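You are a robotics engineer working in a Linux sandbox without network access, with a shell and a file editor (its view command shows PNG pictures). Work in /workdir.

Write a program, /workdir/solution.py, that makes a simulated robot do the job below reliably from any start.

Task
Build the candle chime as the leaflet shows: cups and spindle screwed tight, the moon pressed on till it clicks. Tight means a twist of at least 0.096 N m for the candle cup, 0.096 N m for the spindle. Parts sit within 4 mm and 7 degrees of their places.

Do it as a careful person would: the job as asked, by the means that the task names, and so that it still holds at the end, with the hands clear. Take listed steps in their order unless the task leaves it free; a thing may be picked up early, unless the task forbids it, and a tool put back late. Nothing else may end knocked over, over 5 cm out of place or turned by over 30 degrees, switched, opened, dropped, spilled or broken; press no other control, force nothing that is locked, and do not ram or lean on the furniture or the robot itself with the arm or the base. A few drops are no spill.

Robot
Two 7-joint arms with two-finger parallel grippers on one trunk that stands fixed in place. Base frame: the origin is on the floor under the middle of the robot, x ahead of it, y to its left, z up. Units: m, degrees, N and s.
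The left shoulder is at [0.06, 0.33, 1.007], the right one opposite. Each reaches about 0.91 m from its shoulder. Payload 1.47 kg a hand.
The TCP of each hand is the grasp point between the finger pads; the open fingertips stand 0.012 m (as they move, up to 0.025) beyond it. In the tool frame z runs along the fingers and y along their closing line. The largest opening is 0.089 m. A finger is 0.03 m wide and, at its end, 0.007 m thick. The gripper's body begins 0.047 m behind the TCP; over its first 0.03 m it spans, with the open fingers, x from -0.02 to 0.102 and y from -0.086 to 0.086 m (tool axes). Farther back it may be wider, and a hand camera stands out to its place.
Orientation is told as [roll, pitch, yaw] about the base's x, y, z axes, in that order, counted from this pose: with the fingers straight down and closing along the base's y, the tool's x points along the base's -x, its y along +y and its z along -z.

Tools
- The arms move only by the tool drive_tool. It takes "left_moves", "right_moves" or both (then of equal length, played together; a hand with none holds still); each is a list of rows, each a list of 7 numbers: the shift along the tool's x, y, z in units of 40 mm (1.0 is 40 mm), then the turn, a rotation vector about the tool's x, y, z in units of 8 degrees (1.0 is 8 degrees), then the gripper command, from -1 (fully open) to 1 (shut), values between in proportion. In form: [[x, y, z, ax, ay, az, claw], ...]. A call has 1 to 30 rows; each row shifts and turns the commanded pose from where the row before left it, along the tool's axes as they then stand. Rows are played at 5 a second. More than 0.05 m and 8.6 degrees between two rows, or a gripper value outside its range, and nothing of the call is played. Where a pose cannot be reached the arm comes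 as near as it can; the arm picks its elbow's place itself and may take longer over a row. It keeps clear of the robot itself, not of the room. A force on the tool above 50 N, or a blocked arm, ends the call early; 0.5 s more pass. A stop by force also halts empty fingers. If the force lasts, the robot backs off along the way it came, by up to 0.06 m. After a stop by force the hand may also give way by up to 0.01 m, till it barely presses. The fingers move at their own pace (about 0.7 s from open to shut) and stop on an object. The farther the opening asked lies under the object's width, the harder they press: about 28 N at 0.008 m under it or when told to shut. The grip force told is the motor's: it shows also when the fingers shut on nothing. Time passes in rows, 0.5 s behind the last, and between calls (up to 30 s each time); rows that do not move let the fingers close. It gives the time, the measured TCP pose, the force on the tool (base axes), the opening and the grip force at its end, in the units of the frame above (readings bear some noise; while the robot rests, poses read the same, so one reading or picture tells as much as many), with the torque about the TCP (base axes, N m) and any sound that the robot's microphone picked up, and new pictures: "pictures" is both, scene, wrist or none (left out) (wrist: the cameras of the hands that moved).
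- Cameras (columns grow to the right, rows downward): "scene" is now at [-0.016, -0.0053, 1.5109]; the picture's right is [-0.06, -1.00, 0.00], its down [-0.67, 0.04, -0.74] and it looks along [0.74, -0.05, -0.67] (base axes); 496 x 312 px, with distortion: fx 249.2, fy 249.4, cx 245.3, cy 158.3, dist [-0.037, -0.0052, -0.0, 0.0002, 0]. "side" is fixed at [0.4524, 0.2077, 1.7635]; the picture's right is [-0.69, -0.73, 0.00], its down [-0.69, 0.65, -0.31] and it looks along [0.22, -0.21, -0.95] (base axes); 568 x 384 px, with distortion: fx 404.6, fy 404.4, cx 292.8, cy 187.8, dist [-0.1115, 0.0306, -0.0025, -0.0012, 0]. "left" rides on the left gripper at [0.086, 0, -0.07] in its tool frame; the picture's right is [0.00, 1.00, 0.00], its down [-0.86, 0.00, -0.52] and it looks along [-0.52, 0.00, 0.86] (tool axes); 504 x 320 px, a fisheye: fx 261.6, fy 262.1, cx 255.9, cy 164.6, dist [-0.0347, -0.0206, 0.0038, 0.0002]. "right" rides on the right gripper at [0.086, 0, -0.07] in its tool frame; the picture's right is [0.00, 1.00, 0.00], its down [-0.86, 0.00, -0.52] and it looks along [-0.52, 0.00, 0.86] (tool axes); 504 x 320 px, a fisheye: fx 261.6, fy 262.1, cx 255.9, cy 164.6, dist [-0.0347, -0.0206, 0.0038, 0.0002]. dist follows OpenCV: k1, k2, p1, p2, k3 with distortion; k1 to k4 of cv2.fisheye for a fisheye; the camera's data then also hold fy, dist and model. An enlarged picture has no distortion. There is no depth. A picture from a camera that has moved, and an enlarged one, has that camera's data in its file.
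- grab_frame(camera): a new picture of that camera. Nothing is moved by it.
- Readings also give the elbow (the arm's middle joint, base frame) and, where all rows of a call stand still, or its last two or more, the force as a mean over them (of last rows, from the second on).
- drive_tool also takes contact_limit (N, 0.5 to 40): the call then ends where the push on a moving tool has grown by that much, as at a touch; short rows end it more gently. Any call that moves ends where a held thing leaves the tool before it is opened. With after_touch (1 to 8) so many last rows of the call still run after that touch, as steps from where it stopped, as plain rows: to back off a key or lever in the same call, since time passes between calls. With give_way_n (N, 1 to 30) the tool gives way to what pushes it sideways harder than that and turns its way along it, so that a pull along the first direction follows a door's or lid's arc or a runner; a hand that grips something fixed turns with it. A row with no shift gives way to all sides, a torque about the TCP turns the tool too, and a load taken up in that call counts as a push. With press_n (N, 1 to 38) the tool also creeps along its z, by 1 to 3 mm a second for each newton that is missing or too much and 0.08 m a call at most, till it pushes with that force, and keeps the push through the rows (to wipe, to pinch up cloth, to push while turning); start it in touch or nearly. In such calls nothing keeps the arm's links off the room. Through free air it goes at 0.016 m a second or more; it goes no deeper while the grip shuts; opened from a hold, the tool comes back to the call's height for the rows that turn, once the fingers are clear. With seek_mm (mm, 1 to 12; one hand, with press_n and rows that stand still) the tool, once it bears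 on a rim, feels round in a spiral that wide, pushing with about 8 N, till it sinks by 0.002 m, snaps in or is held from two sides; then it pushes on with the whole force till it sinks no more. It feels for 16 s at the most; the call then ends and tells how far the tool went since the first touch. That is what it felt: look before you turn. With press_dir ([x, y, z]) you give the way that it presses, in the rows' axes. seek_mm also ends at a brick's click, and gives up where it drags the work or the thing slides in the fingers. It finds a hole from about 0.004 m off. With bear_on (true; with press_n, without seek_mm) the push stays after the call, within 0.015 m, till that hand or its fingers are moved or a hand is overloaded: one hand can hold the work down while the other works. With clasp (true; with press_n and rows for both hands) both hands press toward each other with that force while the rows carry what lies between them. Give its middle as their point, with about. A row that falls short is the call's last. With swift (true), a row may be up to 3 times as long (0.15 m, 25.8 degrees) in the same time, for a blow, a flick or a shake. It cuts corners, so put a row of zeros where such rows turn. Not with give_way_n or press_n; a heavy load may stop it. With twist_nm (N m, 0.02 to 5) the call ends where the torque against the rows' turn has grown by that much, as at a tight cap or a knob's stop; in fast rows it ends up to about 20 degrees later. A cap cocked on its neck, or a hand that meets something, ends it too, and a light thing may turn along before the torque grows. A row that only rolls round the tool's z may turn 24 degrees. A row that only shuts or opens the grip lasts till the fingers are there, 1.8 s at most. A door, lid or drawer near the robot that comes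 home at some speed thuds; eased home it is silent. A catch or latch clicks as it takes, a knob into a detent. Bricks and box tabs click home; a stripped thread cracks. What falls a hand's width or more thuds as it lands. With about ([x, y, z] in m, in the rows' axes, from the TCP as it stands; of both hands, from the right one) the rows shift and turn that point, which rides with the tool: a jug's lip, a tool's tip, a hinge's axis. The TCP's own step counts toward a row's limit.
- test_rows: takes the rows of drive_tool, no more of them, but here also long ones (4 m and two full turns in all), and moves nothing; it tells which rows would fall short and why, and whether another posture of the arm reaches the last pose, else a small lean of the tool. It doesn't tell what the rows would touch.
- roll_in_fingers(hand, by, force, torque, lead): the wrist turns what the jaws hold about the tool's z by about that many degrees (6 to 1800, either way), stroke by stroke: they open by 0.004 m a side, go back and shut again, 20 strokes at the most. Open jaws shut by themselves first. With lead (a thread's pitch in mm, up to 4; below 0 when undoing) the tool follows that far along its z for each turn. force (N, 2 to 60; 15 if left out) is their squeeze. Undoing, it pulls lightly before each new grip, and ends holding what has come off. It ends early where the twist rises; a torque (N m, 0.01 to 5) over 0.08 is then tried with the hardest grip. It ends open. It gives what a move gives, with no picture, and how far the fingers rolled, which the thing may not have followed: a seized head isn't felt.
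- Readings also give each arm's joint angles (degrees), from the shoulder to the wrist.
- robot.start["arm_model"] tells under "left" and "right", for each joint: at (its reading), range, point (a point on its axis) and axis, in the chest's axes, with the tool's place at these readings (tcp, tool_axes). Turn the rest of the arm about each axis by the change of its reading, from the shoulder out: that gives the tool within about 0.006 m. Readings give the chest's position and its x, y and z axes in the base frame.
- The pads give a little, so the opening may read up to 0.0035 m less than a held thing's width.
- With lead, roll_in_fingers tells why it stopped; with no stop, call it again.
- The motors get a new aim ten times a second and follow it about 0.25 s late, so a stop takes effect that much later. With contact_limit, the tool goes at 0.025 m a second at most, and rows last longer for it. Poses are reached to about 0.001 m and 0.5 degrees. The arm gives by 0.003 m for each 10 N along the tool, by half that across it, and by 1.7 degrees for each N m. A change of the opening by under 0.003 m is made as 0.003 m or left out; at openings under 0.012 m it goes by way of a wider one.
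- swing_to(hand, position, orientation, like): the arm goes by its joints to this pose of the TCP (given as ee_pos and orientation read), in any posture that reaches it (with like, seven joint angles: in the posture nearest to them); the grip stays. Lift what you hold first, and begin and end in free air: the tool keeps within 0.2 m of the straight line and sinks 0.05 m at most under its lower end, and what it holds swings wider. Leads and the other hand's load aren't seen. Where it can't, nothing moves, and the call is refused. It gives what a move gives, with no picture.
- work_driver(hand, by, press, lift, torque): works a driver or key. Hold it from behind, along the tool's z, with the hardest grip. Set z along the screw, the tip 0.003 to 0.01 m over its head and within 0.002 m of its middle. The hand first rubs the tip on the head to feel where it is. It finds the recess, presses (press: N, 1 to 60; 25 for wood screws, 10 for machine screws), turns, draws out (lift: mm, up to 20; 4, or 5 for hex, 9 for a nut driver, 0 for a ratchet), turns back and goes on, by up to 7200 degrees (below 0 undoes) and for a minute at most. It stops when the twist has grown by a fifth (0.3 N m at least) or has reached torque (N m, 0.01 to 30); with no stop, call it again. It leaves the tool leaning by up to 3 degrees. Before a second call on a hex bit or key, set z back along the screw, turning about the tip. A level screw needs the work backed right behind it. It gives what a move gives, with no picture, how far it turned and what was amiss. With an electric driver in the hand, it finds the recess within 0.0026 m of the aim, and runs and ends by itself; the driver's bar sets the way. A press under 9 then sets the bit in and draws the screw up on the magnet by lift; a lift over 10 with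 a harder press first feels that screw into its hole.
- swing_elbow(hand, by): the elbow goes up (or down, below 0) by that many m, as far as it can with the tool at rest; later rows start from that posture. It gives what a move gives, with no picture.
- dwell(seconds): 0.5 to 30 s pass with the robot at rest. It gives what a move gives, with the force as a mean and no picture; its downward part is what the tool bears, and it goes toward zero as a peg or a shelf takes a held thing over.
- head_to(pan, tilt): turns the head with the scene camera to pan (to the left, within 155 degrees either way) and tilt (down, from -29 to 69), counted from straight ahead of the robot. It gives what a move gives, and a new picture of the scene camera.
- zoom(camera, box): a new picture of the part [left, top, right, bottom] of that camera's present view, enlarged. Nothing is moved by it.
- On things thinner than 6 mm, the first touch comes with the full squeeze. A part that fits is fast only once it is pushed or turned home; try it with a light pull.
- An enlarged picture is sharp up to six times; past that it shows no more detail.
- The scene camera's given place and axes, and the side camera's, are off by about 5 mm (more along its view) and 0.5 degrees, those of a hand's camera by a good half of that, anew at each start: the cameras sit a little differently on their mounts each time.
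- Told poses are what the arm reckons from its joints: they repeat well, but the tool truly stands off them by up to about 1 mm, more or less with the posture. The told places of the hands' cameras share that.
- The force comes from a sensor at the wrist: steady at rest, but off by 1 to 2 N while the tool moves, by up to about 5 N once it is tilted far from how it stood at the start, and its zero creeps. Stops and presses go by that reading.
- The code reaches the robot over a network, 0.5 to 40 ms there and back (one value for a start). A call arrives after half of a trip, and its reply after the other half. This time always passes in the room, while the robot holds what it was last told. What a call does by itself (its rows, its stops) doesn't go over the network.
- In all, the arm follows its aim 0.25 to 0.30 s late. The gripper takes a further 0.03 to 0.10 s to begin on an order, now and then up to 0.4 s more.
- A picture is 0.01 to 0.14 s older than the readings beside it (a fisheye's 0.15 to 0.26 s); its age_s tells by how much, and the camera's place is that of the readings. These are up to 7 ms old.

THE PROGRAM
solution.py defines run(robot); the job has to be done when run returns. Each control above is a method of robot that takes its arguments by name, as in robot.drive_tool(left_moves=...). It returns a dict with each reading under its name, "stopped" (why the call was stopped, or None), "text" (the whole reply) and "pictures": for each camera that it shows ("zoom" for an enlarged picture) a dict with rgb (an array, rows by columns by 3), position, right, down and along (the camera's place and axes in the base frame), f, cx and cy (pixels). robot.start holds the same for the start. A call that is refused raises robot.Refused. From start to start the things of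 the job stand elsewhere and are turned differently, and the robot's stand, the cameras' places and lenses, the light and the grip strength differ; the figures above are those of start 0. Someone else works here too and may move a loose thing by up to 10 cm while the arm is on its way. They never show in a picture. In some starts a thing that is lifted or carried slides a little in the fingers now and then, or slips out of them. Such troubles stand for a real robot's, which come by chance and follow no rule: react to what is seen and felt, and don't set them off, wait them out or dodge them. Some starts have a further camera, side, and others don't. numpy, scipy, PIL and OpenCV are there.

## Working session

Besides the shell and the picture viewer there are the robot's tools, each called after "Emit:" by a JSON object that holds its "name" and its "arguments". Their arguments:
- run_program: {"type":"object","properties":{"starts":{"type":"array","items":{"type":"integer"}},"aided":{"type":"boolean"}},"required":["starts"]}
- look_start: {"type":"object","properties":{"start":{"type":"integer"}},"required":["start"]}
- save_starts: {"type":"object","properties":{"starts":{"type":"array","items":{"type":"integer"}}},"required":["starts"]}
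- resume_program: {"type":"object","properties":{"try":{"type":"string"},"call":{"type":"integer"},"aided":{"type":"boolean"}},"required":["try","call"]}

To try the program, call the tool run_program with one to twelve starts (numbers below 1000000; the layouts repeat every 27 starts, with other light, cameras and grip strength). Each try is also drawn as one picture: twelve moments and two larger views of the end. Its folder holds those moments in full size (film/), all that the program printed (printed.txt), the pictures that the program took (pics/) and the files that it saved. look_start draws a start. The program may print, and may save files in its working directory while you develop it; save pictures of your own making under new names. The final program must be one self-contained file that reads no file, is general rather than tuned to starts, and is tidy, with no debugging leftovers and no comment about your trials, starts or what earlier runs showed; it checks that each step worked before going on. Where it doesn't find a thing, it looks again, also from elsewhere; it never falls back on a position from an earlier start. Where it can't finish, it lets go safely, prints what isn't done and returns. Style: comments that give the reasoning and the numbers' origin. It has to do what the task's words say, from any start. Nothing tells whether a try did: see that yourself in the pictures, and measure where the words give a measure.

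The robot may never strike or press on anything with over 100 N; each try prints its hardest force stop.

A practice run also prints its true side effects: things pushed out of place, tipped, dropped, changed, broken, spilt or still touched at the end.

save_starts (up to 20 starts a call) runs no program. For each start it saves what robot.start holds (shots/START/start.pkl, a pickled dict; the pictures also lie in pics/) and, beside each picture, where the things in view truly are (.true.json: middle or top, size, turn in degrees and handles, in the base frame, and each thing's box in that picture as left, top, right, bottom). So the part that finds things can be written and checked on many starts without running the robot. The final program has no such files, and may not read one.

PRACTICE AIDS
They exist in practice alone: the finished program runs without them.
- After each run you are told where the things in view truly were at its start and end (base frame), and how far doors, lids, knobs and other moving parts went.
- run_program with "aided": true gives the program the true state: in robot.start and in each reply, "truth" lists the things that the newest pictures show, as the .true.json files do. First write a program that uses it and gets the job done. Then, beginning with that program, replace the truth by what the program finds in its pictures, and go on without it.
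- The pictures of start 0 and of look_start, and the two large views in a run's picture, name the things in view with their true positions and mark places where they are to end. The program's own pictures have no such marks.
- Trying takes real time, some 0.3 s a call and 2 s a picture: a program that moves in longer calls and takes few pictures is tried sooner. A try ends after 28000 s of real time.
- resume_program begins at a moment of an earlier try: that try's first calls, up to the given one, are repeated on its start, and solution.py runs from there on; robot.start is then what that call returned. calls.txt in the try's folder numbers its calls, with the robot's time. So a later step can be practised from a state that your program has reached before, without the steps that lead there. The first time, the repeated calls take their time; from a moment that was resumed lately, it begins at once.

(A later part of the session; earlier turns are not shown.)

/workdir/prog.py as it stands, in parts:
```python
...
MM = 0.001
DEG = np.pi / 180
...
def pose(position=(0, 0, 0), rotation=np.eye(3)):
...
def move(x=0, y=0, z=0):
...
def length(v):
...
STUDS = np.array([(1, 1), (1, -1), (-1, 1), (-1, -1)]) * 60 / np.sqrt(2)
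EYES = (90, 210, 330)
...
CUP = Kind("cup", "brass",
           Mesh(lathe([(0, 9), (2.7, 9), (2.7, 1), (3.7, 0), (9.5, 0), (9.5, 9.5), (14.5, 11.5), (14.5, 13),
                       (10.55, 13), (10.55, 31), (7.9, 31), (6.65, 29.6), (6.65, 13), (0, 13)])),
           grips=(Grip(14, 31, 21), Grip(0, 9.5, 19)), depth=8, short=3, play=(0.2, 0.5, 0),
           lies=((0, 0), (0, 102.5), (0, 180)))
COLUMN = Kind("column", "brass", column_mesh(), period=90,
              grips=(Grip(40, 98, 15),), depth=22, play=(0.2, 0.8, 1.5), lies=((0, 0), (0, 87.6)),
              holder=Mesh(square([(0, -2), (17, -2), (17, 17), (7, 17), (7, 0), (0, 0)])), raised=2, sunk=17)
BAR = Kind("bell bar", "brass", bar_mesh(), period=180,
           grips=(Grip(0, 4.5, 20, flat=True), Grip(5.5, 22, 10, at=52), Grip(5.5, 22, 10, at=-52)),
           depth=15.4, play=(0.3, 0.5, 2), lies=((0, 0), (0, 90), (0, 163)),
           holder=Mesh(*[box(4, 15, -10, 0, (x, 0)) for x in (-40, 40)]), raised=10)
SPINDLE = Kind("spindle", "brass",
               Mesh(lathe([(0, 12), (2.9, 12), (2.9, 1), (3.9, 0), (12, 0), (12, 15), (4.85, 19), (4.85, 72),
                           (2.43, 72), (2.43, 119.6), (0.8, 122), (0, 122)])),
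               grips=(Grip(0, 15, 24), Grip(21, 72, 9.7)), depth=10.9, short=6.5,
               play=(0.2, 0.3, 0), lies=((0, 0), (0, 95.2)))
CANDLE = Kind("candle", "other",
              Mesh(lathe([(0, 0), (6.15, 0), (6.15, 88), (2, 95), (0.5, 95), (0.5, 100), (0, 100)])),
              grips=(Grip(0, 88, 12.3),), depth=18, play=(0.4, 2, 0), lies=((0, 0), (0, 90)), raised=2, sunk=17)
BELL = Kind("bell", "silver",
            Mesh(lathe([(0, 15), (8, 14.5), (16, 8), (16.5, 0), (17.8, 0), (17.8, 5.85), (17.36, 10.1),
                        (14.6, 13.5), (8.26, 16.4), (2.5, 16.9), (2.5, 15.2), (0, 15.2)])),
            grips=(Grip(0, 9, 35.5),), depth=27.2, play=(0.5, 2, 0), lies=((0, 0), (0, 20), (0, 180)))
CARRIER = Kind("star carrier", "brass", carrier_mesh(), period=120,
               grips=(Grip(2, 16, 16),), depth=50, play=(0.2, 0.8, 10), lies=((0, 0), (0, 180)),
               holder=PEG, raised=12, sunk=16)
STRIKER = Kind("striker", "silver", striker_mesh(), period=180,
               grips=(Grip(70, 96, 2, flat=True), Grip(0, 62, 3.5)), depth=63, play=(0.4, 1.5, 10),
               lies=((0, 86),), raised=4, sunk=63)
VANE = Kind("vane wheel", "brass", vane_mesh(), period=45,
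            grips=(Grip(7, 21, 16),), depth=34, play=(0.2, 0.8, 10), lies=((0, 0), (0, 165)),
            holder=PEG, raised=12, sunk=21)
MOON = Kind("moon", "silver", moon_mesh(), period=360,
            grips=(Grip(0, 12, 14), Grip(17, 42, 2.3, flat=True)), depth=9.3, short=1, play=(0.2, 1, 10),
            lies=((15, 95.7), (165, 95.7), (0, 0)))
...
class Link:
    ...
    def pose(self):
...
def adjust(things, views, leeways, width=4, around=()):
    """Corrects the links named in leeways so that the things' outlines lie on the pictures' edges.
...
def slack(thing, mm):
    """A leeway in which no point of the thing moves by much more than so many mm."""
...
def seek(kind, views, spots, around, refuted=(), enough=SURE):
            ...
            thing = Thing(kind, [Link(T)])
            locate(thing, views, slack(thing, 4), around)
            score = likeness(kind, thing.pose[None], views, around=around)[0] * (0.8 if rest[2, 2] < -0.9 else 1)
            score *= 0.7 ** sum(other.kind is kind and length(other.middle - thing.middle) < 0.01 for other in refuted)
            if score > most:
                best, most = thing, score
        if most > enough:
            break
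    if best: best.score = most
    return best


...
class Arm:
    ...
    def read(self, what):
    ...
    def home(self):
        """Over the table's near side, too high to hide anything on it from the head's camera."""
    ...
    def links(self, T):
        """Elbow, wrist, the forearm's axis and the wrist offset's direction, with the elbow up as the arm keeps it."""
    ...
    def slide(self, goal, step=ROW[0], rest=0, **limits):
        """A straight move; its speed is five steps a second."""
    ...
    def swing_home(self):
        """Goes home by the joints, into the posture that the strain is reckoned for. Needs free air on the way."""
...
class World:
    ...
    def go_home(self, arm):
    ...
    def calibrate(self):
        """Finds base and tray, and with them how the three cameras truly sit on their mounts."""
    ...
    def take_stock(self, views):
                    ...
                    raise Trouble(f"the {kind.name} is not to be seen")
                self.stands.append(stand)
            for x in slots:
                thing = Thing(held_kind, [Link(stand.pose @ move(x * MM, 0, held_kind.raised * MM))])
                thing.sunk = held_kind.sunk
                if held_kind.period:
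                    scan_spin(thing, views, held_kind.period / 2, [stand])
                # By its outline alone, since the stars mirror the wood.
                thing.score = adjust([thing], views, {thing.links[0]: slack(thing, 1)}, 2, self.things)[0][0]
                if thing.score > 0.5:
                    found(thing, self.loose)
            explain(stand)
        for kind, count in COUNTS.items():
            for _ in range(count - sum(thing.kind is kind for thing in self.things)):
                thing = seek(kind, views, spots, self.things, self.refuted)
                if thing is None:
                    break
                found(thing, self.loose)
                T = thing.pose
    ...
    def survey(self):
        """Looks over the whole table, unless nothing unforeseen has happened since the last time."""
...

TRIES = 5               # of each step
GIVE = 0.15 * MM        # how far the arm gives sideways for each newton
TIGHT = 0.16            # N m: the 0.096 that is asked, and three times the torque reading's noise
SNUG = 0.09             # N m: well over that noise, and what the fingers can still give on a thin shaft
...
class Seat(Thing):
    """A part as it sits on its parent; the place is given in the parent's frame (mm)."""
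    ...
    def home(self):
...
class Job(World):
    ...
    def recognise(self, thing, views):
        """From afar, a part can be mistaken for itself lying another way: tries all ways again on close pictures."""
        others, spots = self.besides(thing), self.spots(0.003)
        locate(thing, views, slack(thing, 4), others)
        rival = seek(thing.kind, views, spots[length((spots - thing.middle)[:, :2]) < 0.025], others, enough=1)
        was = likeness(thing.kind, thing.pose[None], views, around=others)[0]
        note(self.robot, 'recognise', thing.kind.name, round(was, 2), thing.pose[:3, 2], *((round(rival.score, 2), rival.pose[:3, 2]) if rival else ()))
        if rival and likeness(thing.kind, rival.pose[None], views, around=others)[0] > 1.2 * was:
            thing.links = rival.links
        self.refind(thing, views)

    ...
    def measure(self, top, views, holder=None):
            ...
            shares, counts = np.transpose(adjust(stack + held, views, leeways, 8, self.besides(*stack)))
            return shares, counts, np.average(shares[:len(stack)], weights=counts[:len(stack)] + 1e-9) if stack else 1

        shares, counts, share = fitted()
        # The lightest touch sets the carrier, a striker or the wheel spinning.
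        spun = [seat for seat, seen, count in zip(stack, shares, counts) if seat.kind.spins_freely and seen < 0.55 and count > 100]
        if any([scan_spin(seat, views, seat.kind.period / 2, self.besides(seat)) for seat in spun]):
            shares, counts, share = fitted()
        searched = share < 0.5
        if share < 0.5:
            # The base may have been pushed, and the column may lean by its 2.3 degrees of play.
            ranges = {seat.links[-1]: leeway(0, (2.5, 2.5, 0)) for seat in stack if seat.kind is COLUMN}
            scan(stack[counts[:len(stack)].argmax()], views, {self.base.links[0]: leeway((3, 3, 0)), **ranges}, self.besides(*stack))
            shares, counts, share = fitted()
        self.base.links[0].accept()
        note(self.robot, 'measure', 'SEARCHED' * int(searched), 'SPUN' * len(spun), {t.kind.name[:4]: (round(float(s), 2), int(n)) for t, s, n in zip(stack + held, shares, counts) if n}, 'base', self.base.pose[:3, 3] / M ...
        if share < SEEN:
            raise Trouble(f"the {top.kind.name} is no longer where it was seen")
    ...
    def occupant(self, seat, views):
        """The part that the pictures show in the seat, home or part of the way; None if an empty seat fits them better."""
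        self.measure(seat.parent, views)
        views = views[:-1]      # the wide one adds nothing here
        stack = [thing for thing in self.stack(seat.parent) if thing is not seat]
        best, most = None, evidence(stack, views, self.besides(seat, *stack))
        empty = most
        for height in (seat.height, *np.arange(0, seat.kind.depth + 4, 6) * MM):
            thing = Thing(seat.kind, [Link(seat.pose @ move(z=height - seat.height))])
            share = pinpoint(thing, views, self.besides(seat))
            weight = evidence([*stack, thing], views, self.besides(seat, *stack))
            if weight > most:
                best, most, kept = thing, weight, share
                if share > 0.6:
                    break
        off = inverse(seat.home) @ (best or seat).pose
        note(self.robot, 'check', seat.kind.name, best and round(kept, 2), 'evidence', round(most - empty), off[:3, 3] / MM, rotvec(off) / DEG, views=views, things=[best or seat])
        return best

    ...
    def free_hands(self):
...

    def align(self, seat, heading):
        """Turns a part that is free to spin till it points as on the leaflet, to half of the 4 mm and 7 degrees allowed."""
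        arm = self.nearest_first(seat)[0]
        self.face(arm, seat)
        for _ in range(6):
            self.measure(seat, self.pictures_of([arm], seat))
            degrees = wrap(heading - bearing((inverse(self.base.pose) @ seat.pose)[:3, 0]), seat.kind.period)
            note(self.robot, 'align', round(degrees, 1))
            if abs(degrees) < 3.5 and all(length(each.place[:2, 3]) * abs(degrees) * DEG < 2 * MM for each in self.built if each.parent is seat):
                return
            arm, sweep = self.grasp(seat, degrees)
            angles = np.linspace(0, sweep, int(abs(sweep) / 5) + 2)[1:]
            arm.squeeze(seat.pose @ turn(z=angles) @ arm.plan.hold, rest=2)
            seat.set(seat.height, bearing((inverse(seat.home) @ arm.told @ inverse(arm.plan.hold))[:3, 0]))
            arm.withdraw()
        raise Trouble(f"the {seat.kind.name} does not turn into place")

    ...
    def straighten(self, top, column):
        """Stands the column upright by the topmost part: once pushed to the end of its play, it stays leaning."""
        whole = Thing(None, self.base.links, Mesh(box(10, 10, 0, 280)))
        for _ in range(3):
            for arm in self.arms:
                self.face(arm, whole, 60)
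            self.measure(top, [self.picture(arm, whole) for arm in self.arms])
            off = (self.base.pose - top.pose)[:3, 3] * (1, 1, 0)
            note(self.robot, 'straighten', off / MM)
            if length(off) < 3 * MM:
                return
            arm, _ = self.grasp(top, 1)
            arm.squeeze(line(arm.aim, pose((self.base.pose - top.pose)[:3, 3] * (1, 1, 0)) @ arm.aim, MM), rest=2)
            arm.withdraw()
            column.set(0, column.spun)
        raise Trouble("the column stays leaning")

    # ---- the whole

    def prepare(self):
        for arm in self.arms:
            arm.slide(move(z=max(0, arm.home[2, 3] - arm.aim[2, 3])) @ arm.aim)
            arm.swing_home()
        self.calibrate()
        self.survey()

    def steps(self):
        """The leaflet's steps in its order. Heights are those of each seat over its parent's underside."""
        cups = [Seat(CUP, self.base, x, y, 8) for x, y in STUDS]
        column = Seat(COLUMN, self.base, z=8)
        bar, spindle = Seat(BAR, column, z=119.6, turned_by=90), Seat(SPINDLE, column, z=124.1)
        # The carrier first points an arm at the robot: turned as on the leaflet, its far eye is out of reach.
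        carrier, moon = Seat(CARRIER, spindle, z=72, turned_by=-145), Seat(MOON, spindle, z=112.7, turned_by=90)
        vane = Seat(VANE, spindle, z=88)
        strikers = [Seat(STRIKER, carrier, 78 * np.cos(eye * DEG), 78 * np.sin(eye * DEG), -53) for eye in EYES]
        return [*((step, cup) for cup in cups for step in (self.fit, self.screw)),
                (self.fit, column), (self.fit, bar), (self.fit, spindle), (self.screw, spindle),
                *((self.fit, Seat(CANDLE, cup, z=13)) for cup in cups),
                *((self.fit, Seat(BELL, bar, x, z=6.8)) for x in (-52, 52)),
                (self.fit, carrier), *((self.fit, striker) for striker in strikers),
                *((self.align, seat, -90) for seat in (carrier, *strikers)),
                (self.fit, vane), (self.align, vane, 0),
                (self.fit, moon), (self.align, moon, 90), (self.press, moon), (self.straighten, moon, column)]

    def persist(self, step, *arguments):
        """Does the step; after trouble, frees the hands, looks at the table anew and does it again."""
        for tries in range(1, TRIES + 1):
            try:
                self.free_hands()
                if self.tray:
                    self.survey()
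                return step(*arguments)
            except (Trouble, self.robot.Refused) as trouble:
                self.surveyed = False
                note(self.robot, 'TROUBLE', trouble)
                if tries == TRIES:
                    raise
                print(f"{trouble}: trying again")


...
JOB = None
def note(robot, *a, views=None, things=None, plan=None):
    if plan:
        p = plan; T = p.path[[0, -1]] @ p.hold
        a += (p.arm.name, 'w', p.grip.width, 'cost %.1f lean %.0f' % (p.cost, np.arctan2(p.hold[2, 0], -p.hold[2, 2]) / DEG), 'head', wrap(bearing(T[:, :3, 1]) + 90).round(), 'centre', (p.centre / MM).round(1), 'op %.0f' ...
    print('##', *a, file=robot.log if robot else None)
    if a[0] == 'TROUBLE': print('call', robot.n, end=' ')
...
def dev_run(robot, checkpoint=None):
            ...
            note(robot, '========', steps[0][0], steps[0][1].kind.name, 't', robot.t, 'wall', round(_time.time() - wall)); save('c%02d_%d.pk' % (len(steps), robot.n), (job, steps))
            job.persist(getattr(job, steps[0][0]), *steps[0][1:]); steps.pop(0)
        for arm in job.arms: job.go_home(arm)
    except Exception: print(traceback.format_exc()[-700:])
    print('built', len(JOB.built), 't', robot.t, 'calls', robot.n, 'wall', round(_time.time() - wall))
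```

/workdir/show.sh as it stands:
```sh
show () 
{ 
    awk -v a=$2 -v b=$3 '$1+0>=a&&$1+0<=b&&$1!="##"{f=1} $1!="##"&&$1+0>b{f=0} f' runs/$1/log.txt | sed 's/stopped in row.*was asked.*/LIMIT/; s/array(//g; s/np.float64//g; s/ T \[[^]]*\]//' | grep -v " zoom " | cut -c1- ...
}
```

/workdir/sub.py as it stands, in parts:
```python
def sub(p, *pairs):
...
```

```bash
cd /workdir; . ./show.sh; show 025_start12 105 150 250; show 025_start4 215 232 250
```

```text
105 t 246.5 l 1  p [0.4796, -0.0296, 0.7969] F [-0.33, 0.28, -0.49] w 0.0337 j [38, 36, 5, 95, -8, 61, 63]  
106 t 249.8 l 13  p [0.5153, 0.0122, 0.8346] F [-0.78, 0.12, -0.48] w 0.0337 j [52, 37, -14, 88, -11, 71, 133]  
## refind cup 0.56 [516.21  33.75 754.27] tilt 0.2 yaw 0
108 t 250.8 l 1  p [0.5155, 0.0165, 0.8252] F [-0.7, 0.1, -0.6] w 0.0337 j [52, 37, -14, 89, -11, 70, 133]  
109 t 253.8 l 12 {'contact_limit': 5} p [0.5157, 0.035, 0.7823] F [-0.5, 0.0, -0.7] w 0.0333 j [51, 39, -14, 94, -11, 63, 134]  
110 t 255.3 l 1  p [0.5159, 0.0351, 0.7832] F [-0.59, 0.0, -0.54] w 0.0204 j [51, 39, -14, 94, -11, 63, 134]  
111 t 256.5 l 3  p [0.5153, 0.0344, 0.7982] F [-0.5, -0.1, -1.4] w 0.0204 j [52, 38, -14, 94, -11, 64, 133]  
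112 t 261.7 r 21  p [0.616, -0.1464, 0.8761] F [1.1, 0.2, -0.4] w 0.0354 j [10, 16, 2, 126, 118, 34, 48]  
113 t 268.6 l 21  p [0.7348, -0.033, 0.8241] F [0.11, -1.33, 0.09] w 0.0204 j [22, 54, 10, 68, -19, 36, 22]  
## measure   {'base': (0.67, 817), 'cup': (0.7, 712)} base [689.72   7.09 748.78] 0.1 ('held', [ 0.3,  0.4, -0.6, -0.1, -0.1, -0.3]), 0.0) obs [[ 1. , -0.5, -0.7])]
117 t 271.6 l 7  p [0.7333, -0.0354, 0.8117] F [-0.41, -0.89, 0.0] w 0.0204 j [23, 56, 10, 67, -20, 36, 22]  
## measure   {'base': (0.66, 773), 'cup': (0.71, 700)} base [689.9    7.42 749.03] 0.1 ('held', [ 0.2,  0.4, -0.5, -0.1, -0. , -0.2]), 0.0) obs [[ 0.7, -0.2, -0.6])]
121 t 273.8 l 3  p [0.7333, -0.0354, 0.8116] F [-0.37, -0.93, 0.02] w 0.0204 j [23, 56, 10, 67, -20, 36, 22]  
122 t 275.8 l 8 {'contact_limit': 3} p [0.7336, -0.0356, 0.8081] F [0.0, -1.0, 1.1] w 0.0204 j [23, 56, 10, 67, -20, 35, 22] LIMIT
123 t 277.0 l 3  p [0.7328, -0.0356, 0.8082] F [-0.08, -0.84, 1.2] w 0.0204 j [23, 56, 10, 68, -20, 35, 22]  
## stall 7.3 [0.29 0.09 1.18]
124 t 278.6 l 5 {'contact_limit': 3} p [0.7327, -0.0355, 0.8082] F [-0.1, -1.1, 1.5] w 0.0204 j [23, 56, 9, 68, -20, 34, 22] LIMIT
125 t 279.7 l 3  p [0.7334, -0.0355, 0.8081] F [-0.49, -1.07, 1.15] w 0.0204 j [23, 56, 10, 68, -20, 34, 22]  
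## stall 7.2 [-0.12 -0.14  1.13]
126 t 281.3 l 5 {'contact_limit': 3} p [0.7335, -0.0353, 0.8081] F [-0.3, -1.0, 1.2] w 0.0204 j [23, 56, 9, 68, -20, 34, 22] LIMIT
127 t 282.5 l 3  p [0.7335, -0.0353, 0.8081] F [-0.39, -0.8, 0.96] w 0.0204 j [23, 56, 9, 68, -20, 34, 22]  
## stall 7.2 [-0.02  0.13  0.94]
128 t 284.1 l 5 {'contact_limit': 3} p [0.7333, -0.0354, 0.8081] F [0.0, -1.1, 1.6] w 0.0204 j [23, 56, 9, 68, -20, 34, 22] LIMIT
129 t 285.2 l 3  p [0.7333, -0.0354, 0.8081] F [-0.22, -1.11, 1.32] w 0.0204 j [23, 56, 9, 68, -20, 34, 22]  
## stall 7.2 [ 0.15 -0.18  1.3 ]
130 t 286.8 l 5 {'contact_limit': 3} p [0.7331, -0.0339, 0.8065] F [0.7, -0.9, 1.0] w 0.0201 j [23, 56, 9, 68, -20, 35, 22] LIMIT
131 t 288.0 l 3  p [0.7332, -0.0347, 0.8076] F [0.12, -0.38, 0.6] w 0.0201 j [23, 56, 9, 68, -20, 35, 22]  
## stall 6.7 [0.49 0.55 0.58]
132 t 290.4 l 9  p [0.7329, -0.0348, 0.8237] F [-0.35, -1.12, -0.02] w 0.0201 j [23, 54, 10, 68, -19, 36, 22]  
133 t 301.0 r 30  p [0.578, -0.2803, 0.9832] F [-0.9, -0.6, -1.1] w 0.0354 j [13, 5, 3, 113, -30, 60, -26]  
134 t 304.6 r 15  p [0.5631, -0.1115, 0.8864] F [-0.48, -0.62, -1.23] w 0.0354 j [23, 10, 10, 130, -91, 37, -41]  
## measure   {'base': (0.68, 899), 'cup': (0.66, 645)} base [690.81   9.51 748.72] 0.3 ('held', [ 0.3,  0.3, -0.4,  0.3,  3.5,  0.3]), 0.0) obs [[ 0.4, -1.1, -0.6])]
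138 t 307.3 l 6  p [0.7359, -0.0339, 0.812] F [-0.35, -0.59, -0.02] w 0.0201 j [23, 58, 11, 61, -18, 42, 19]  
## measure   {'base': (0.7, 864), 'cup': (0.67, 649)} base [690.56   9.65 748.71] -0.2 ('held', [ 0.3,  0.3, -0.4,  0.3,  3.5,  0. ]), 0.0) obs [[ 1. , -0.5, -1.6])]
142 t 309.4 l 3  p [0.7359, -0.0339, 0.8119] F [-0.4, -0.7, 0.01] w 0.0201 j [23, 58, 11, 61, -18, 42, 19]  
143 t 311.9 l 9 {'contact_limit': 3} p [0.7364, -0.0338, 0.8062] F [0.6, -1.0, 1.2] w 0.0201 j [22, 59, 11, 60, -17, 42, 18] LIMIT
144 t 313.1 l 3  p [0.736, -0.0337, 0.8065] F [1.44, -0.94, 0.91] w 0.0201 j [22, 59, 11, 61, -17, 42, 18]  
## stall 6.2 [ 1.84 -0.24  0.9 ]
145 t 314.4 l 4 {'contact_limit': 3} p [0.7358, -0.0341, 0.8063] F [1.3, -0.5, 4.0] w 0.0201 j [23, 59, 11, 61, -18, 42, 19]  
146 t 315.7 l 2 {'contact_limit': 3} p [0.7363, -0.034, 0.803] F [3.6, -1.7, 1.4] w 0.0201 j [23, 59, 11, 61, -18, 41, 19] LIMIT
## seated 2.7 3.0
147 t 319.3 l 10  p [0.7175, -0.0275, 0.8551] F [-0.39, -0.79, 0.56] w 0.0316 j [22, 50, 11, 69, -17, 43, 19]  
## measure   {'base': (0.66, 969), 'cup': (0.73, 194)} base [691.26   9.7  748.69] -0.0 obs [[ 0.2, -0.7, -1.4])]
## check cup 0.66 evidence 181 [ 0.52 -0.75  3.1 ] [ 0.15 -0.17  0.  ]
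## ======== screw cup t 319.3 wall 455
## plan cup right w 21 cost 2.5 lean 20 head [ 72. -25.] centre [ 0.   0.  25.3] op 36
215 t 509.9 l 21 {'twist_nm': 0.09} p [0.6442, 0.0109, 0.7984] F [-0.1, -0.5, 0.3] w 0.0202 j [1, 50, 36, 83, -27, 48, -28] stopped in row 17 (left hand): the torque grew by the amount asked; the commanded pose is now the measured one 
216 t 511.3 l 4  p [0.6445, 0.011, 0.7984] F [-1.33, 0.42, 3.27] w 0.0202 j [1, 50, 36, 83, -27, 48, -30]  
## twist 122 0.114
217 t 512.7 l 4  p [0.6448, 0.0111, 0.7985] F [-1.18, 0.04, 3.43] w 0.0202 j [0, 51, 36, 82, -27, 49, -32]  
## twist 124 0.144
218 t 514.0 l 4  p [0.6452, 0.0112, 0.7984] F [-0.97, -0.31, 2.91] w 0.0202 j [0, 51, 37, 82, -27, 50, -35]  
## twist 127 0.143
219 t 515.4 l 4  p [0.6455, 0.0112, 0.7981] F [-1.43, -0.06, 3.01] w 0.0202 j [0, 52, 38, 81, -27, 50, -37]  
## twist 129 0.156
220 t 516.8 l 4  p [0.6459, 0.0113, 0.7981] F [-0.92, -0.23, 3.46] w 0.0202 j [-1, 52, 38, 81, -28, 51, -40]  
## twist 132 0.142
221 t 518.1 l 4  p [0.6461, 0.0115, 0.7982] F [-0.86, -0.43, 3.4] w 0.0202 j [-1, 53, 39, 80, -28, 51, -43]  
## twist 134 0.212
222 t 520.9 l 10  p [0.6451, 0.0211, 0.8503] F [-0.48, -0.87, 0.01] w 0.0364 j [-3, 48, 41, 80, -25, 56, -45]  
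## measure   {'base': (0.77, 923), 'cup': (0.69, 696)} base [689.78 -39.94 749.65] -0.3 obs [[ 0.6, -0.8,  0.7])]
## check cup 0.7 evidence 155 [-0.45  0.47 -0.32] [-0.16  0.19 -0.  ]
## ======== fit cup t 520.9 wall 714
226 t 526.2 l 17  p [0.5342, 0.4336, 0.8279] F [0.5, -0.6, 1.38] w 0.0364 j [-34, 18, 30, 123, -40, 50, -67]  
## recognise cup 0.0 [0.06 0.01 1.  ]
## refind cup 0.01 [543.98 402.16 757.46] tilt 1.6 yaw 0
## TROUBLE the cup is no longer where it was seen
228 t 529.9 l 13  p [0.5895, 0.396, 1.0473] F [-0.4, -0.8, 0.3] w 0.0364 j [-36, 12, 33, 90, -7, 79, -2]  
229 t 530.7 r 1  p [0.59, -0.3969, 1.0472] F [0.5, 0.2, -0.6] w 0.0324 j [-11, 11, 5, 90, -1, 78, -6]  
```

```bash
cd /workdir; cat sub.py; cat > ed1.py <<'EOF'
from sub import *
sub(c, "    if best: best.score = most\n", "")
sub(e, """                thing.score = adjust([thing], views, {thing.links[0]: slack(thing, 1)}, 2, self.things)[0][0]
                if thing.score > 0.5:
""", """                if adjust([thing], views, {thing.links[0]: slack(thing, 1)}, 2, self.things)[0][0] > 0.5:
""")
sub(g, """        note(self.robot, 'recognise', thing.kind.name, round(was, 2), thing.pose[:3, 2], *((round(rival.score, 2), rival.pose[:3, 2]) if rival else ()))
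""", """        note(self.robot, 'recognise', thing.kind.name, round(was, 2), thing.pose[:3, 2], *((rival.pose[:3, 2],) if rival else ()))
""", """        searched = share < 0.5
""", """        note(None, searched := share < 0.5, quiet=1)
""", """        empty = most
""", """        note(None, empty := most, quiet=1)
""", """                best, most, kept = thing, weight, share
""", """                best, most = thing, weight
                note(None, kept := share, quiet=1)
""")
sub(g, '''    def align(self, seat, heading):
        """Turns a part that is free to spin till it points as on the leaflet, to half of the 4 mm and 7 degrees allowed."""
''', '''    def align(self, seat, heading, share=0.5):
        """Turns a part that is free to spin till it points as on the leaflet, to that share of the task's bounds."""
        reach = max([0, *(length(each.place[:2, 3]) for each in self.built if each.parent is seat)])
''', '''            if abs(degrees) < 3.5 and all(length(each.place[:2, 3]) * abs(degrees) * DEG < 2 * MM for each in self.built if each.parent is seat):
''', '''            if abs(degrees) < share * ALLOWED_TURN and reach * abs(degrees) * DEG < share * ALLOWED_SHIFT:
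''', '''TRIES = 5               # of each step
''', '''TRIES = 5               # of each step
ALLOWED_SHIFT, ALLOWED_TURN = 4 * MM, 7     # the task's bounds on a part's place
''', '''            if length(off) < 3 * MM:
                return
''', '''            if length(off) < 0.75 * ALLOWED_SHIFT:
                return
''')
s = open(g).read()
i = s.index("    # ---- the whole")
s = s[:i] + '''    # ---- the whole

    def prepare(self):
        """Brings both arms into their working posture and calibrates the cameras."""
        for arm in self.arms:
            arm.slide(move(z=max(0, arm.home[2, 3] - arm.aim[2, 3])) @ arm.aim)
            arm.swing_home()
        self.calibrate()

    def steps(self):
        """The leaflet's steps in its order. Heights are those of each seat over its parent's underside."""
        cups = [Seat(CUP, self.base, x, y, 8) for x, y in STUDS]
        column = Seat(COLUMN, self.base, z=8)
        bar, spindle = Seat(BAR, column, z=119.6, turned_by=90), Seat(SPINDLE, column, z=124.1)
        # The carrier first points an arm at the robot: turned as on the leaflet, its far eye is out of reach.
        carrier, moon = Seat(CARRIER, spindle, z=72, turned_by=-145), Seat(MOON, spindle, z=112.7, turned_by=90)
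        vane = Seat(VANE, spindle, z=88)
        strikers = [Seat(STRIKER, carrier, 78 * np.cos(eye * DEG), 78 * np.sin(eye * DEG), -53) for eye in EYES]
        headings = [(seat, -90) for seat in (carrier, *strikers)]
        return [*((step, cup) for cup in cups for step in (self.fit, self.screw)),
                (self.fit, column), (self.fit, bar), (self.fit, spindle), (self.screw, spindle),
                *((self.fit, Seat(CANDLE, cup, z=13)) for cup in cups),
                *((self.fit, Seat(BELL, bar, x, z=6.8)) for x in (-52, 52)),
                (self.fit, carrier), *((self.fit, striker) for striker in strikers),
                *((self.align, seat, heading) for seat, heading in headings),
                (self.fit, vane), (self.align, vane, 0),
                (self.fit, moon), (self.align, moon, 90), (self.press, moon),
                # Last, a look at all that later steps may have moved; only what is near its bound is touched again.
                *((self.align, seat, heading, 0.8) for seat, heading in (*headings, (vane, 0))),
                (self.straighten, moon, column)]

    def do(self, step, *arguments):
        """Does a step, with free hands and a true picture of the table."""
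        self.free_hands()
        self.survey()
        step(*arguments)

    def leave(self):
        """Lays down what is held, and takes both hands clear."""
        self.free_hands()
        for arm in self.arms:
            self.go_home(arm)

    def persist(self, action, *arguments):
        """Tries the action till it works, and tells whether it did."""
        for _ in range(TRIES):
            try:
                action(*arguments)
                return True
            except Exception as trouble:    # a refused call or a fit that breaks down calls for a new look just the same
                note(self.robot, 'TROUBLE', trouble)
                print(f"trouble: {trouble}")
                self.surveyed = False
        return False

    def build(self):
        """Goes through the steps, and gives the names of those not done."""
        if not self.persist(self.prepare):
            return ["every step"]
        steps, undone = self.steps(), []
        names = [f"{step.__name__} the {seat.kind.name}" for step, seat, *_ in steps]
        for number, (step, *arguments) in enumerate(steps):
            if not self.persist(self.do, step, *arguments):
                # The leaflet's order forbids going on without a part; one that only points wrongly is no hindrance.
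                if step != self.align:
                    return undone + names[number:]
                undone.append(names[number])
        return undone


def run(robot):
    job = Job(robot)
    undone = job.build()
    if not job.persist(job.leave):
        undone.append("take the hands clear")
    print("not done: " + ", ".join(undone) if undone else "the chime is built")
'''
open(g, 'w').write(s)

sub('dev.py', "def note(robot, *a, views=None, things=None, plan=None):\n", """def note(robot, *a, views=None, things=None, plan=None, quiet=0):
    if quiet: return
    if a[0] == 'TROUBLE' and not isinstance(a[1], Trouble):
        import traceback; print(traceback.format_exc()[-900:])
""", """            job.persist(getattr(job, steps[0][0]), *steps[0][1:]); steps.pop(0)
        for arm in job.arms: job.go_home(arm)
""", """            if not job.persist(job.do, getattr(job, steps[0][0]), *steps[0][1:]):
                print('FAILED', steps[0][0], steps[0][1].kind.name)
                if steps[0][0] != 'align': break
            steps.pop(0)
        job.persist(job.leave)
""")
EOF
python3 ed1.py
cat > build.sh <<'EOF'
#!/bin/bash
# build.sh [experiment file]: prog.py = the program + harness; solution.py = that + the experiment, or the program alone
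cd /workdir; cat src/[a-z]_*.py dev.py > prog.py
cat src/[a-z]_*.py | grep -v '^ *note(' > final.py
if [ -n "$1" ]; then cat prog.py "$1" > solution.py; else cp final.py solution.py; fi
EOF
./build.sh; python3 -m pyflakes final.py 2>&1 | head; python3 -c "import solution"; awk 'length>120{print FILENAME": "FNR": "length}' src/*.py | wc -l;  awk 'length>120' final.py | wc -l
```

```text
def sub(p, *pairs):
    if isinstance(pairs[0], str): pairs=list(zip(pairs[::2], pairs[1::2]))
    s=open(p).read()
    for a,b in pairs:
        assert s.count(a)==1, (p, a, s.count(a))
        s=s.replace(a,b)
    open(p,'w').write(s)
def between(p, a, b, new):
    s=open(p).read(); i=s.index(a); j=s.index(b,i) if b else len(s)
    open(p,'w').write(s[:i]+new+s[j:])
b,c,d,e,f,g=('src/'+n+'.py' for n in ('b_kit','c_vision','d_arm','e_world','f_plan','g_job'))
python3.13: No module named pyflakes
64
59
```

```bash
cd /workdir; awk 'length>120 && $0 !~ /^ *note\(/ {print substr(FILENAME,5,1) FNR": "$0}' src/*.py
```

```text
c149:         fits = {name: np.exp(-0.5 * (length(self.chroma - colour) / SPREAD[name]) ** 2) for name, colour in self.palette.items()}
c257:         found = [view.agreement(thing.mesh, view.outline(thing.mesh, thing.pose, view.screens_of([thing, *around]), 400),
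c285:                 normals = unit(view.pixels(points + thing.mesh.along[pieces] @ T[:3, :3].T) - pixels) @ [[0, 1], [-1, 0]]
c291:                                        -pull @ view.twists(link) if link in view.links else 0 * pull for link in links]))
c311:             return [(met[owners == n].sum() / max(1, (owners == n).sum()), (owners == n).sum()) for n in range(len(things))]
c340:     """How much the pictures speak for the things: their outline points on edges, less the 42 % that clutter can give."""
c341:     return sum((share - 0.42) * count for share, count in adjust(things, views, {things[0].links[0]: leeway()}, 1.5, around))
d11: OPEN_FINGERS = Mesh(*[box(14.7, 3.9, -25.6, 11.8, (-0.5, y)) for y in (-48.5, 48.5)])     # as the hand's camera sees them
d38:     return np.stack([np.stack([vector(*b[:3]) + 0 * vector(h), vector(*b[3:]) + 0 * vector(h)], -2) for b in boxes], -3) * MM
d59:     x, y, z = np.moveaxis(inverse(T)[:, :3].astype(np.float32) @ np.c_[points, np.ones(len(points))].T.astype(np.float32), 1, 0)
d64:         nearest = np.minimum(nearest, np.maximum(np.maximum(abs(x - m[0]) - h[0], abs(y - m[1]) - h[1]), abs(z - m[2]) - h[2]))
d132:         """Whether the fingers read the planned width, less what the pads give (3.5 mm at most; little on thin things)."""
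d138:         """Whether the upper arm has tipped over backward; then the first joint's stop lies in the middle of the work."""
d180:                        (40 - bend) / 18, (bend - 130) / 20, (abs(forearm_roll) - 125) / 30, (abs(hand_roll) - 140) / 22], 0)
d201:         rows = np.c_[steps[:, :3, 3] / ROW[0], rotvec(steps) / DEG / ROW[1], np.full(len(steps), 1 - 2 * self.opening / WIDEST)]
d279:         near = ends[np.arange(count // 2) % 2] @ shift(RANDOM.normal((0, 0, -0.03, 0, 0, 0), leeway(45, 6), (count // 2, 6)))
d291:             fatal = (gap < np.minimum(wanted - MM, 3 * MM)) | (self.strain(poses) > (at_ends[1] - 3 * away).max(1).clip(1) + 0.05)
d293:             risk = np.maximum(min(*ends[:, 0, 3], self.home[0, 3]) - poses[:, 0, 3], 0) + np.maximum(poses[:, 2, 3] - ends[:, 2, 3].max(), 0) / 4
e45:         points = [self.clutter, *extra, *(thing.skin for thing in [self.tray, *self.things] if thing and thing not in without)]
e142:                 return apart(T, tool_axes(ahead + heading * np.sign(ahead), lean))[1] / 10 + 20 * length(eye - base.middle)
e176:         """Pictures of the whole tray and the table round it: three from the head, and two from over it with each hand."""
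e184:                 target = middle + (-0.01, np.sign(arm.shoulder[1]) * (y + RANDOM.uniform(-0.08, 0.04) * bool(self.tray)), 0)
e198:         spots = apply(self.tray.pose, vector(*grid(np.arange(-x - 0.06, x + 0.02, step), np.arange(-y - 0.16, y + 0.16, step)).T))
e203:         """Finds the tray under the base. With it, learns the head camera's mount and how each camera sees the colours."""
e215:                 camera.palette[name] = np.median(np.concatenate([sample(view.chroma, view.pixels(points))[view.shows(view.pixels(points))]
e218:             camera.palette.update(silver=camera.palette["brass"] - (0.19, 0.58), wood=camera.palette["brass"] - (0.02, 0.38))
e236:         self.loose = [thing for thing in self.loose if thing.sunk and thing.kind not in slotted or not thing.sunk and there(thing)]
e262:                 if kind.holder and angle(T[:3, 2], UP) < 20 and T[2, 3] - self.ground(T[None, :3, 3])[0] > (kind.raised - 4) * MM:
e270:         odd = sum(sample(view.free * (1 - view.paint["table"] - view.paint["wood"] - view.paint["mat"]), p) for view, p in zip(views, pixels))
e275:         """Tray and base stand loose too: each may have been pushed a little, or moved by 10 cm with all that is on it."""
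e277:         if locate(tray, views, leeway((110, 110, 0), (0, 0, 5)), self.things) > locate(self.tray, views, near / 2, self.things) + 0.1:
f38:     points, skin, tip = grip.points(kind.mesh), thinned(kind.mesh.skin, kind.mesh.radius / 20 + MM), fingertip(grip.width) * MM
f45:         # The pads are 30 by 37 mm; their outer 1.5 mm are not counted on. The length that they bear on steadies the part.
f57:         lever = dot(np.cross(UP, (path @ hold[:, None])[:, 0, :3, 1]), (path[:, 0, :3, :3] @ (kind.mesh.middle * UP - centre)[..., None])[..., 0])
f69:                   *(lambda i, back=back: shortfall(gaps(hold[i] @ back, hand_boxes(opening[i]), skin).min(1), MM, 2 * MM, 0.3) for back in backs),
f70:                   *(lambda i, k=k: shortfall(space.clearance(arm, ends[i, k], grip.width), MM, 5 * MM, 0.5) for k in (0, 1)),
f71:                   *(lambda i, k=k: shortfall(space.clearance(arm, tools[i, k], opening[i]), MM, 6 * MM, 0.5) for k in range(tools.shape[1]))]
f73:             checks[1:1] = [lambda i, back=back, width=width: shortfall((gaps(hold[i] @ back, hand_boxes(width[i]), rival.points)
f75:                            for back, width in ((np.eye(4), 0 * opening + grip.width), (np.eye(4), opening), (backs[1], opening))]
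f121:         heights = np.stack([kind.depth + HOVER / MM + 0 * early, (kind.depth + kind.short) / 2 + early, kind.short + early], 1)
f177:     """The straight push with the shut fingertips that leaves the thing the most room: its cost, first and last tool pose."""
f201:         # It must end well on the ground that it lies on; on the bare table, whose edge is not known, no nearer the robot.
f203:         return total + FORBIDDEN * ((abs(space.ground(rim) - floor) > MM).any(1) | (goal[:, 0] < min(thing.middle[0], arm.home[0, 3])))
g46:         """A close picture from each arm; and from the last a wide one, since close ones hardly show how the base is turned."""
g98:             return {load.links[1]: leeway((mm, 0.3, mm), (1, degrees, 1)), load.links[2]: leeway(0, (0, 0, 4 * free_to_spin))}
g137:         spun = [seat for seat, seen, count in zip(stack, shares, counts) if seat.kind.spins_freely and seen < 0.55 and count > 100]
g144:             scan(stack[counts[:len(stack)].argmax()], views, {self.base.links[0]: leeway((3, 3, 0)), **ranges}, self.besides(*stack))
g154:         """The part that the pictures show in the seat, home or part of the way; None if an empty seat fits them better."""
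g175:         """Whether the thing is in the seat, or at most so many mm short of it; within three quarters of the task's bounds."""
g278:         (cost, start, end), arm = min(((plan_nudge(arm, thing, space), arm) for arm in self.arms), key=lambda each: each[0][0])
g327:             room = np.min([space.room(point) for point in apply(T, kind.mesh.skin[::len(kind.mesh.skin) // 30]).swapaxes(0, 1)], 0)
g349:         It looks across the working camera's line, across the plane in which the part can slip, and not as it did earlier.
g357:             return (2 * dot(sight, working) ** 2 + 2 * (1 - abs(dot(sight, tools[0, :3, 1]))) ** 2 + ((angle(sight, UP) - 62) / 18) ** 2
g382:             if self.space([joint]).clearance(arm, tools, plan.opening, laden=False).min() < -2 * MM or arm.strain(tools).max() > 1.2:
g433:         """Puts a hand's fingers round a built part so that they can turn it that way; gives the hand and how far it can."""
g458:         """Turns the part clockwise, stroke by stroke, till the twist is enough; gives the hand and whether it got so."""
g510:         """Presses the moon down till it clicks, with the side of the shut fingers: that is level, so it pushes straight."""
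g515:             return pose((seat.home @ move(z=top + height))[:3, 3] + 15 * MM * UP) @ tool_axes(headings, 90) @ move(z=-8 * MM)
g612:             except Exception as trouble:    # a refused call or a fit that breaks down calls for a new look just the same
```

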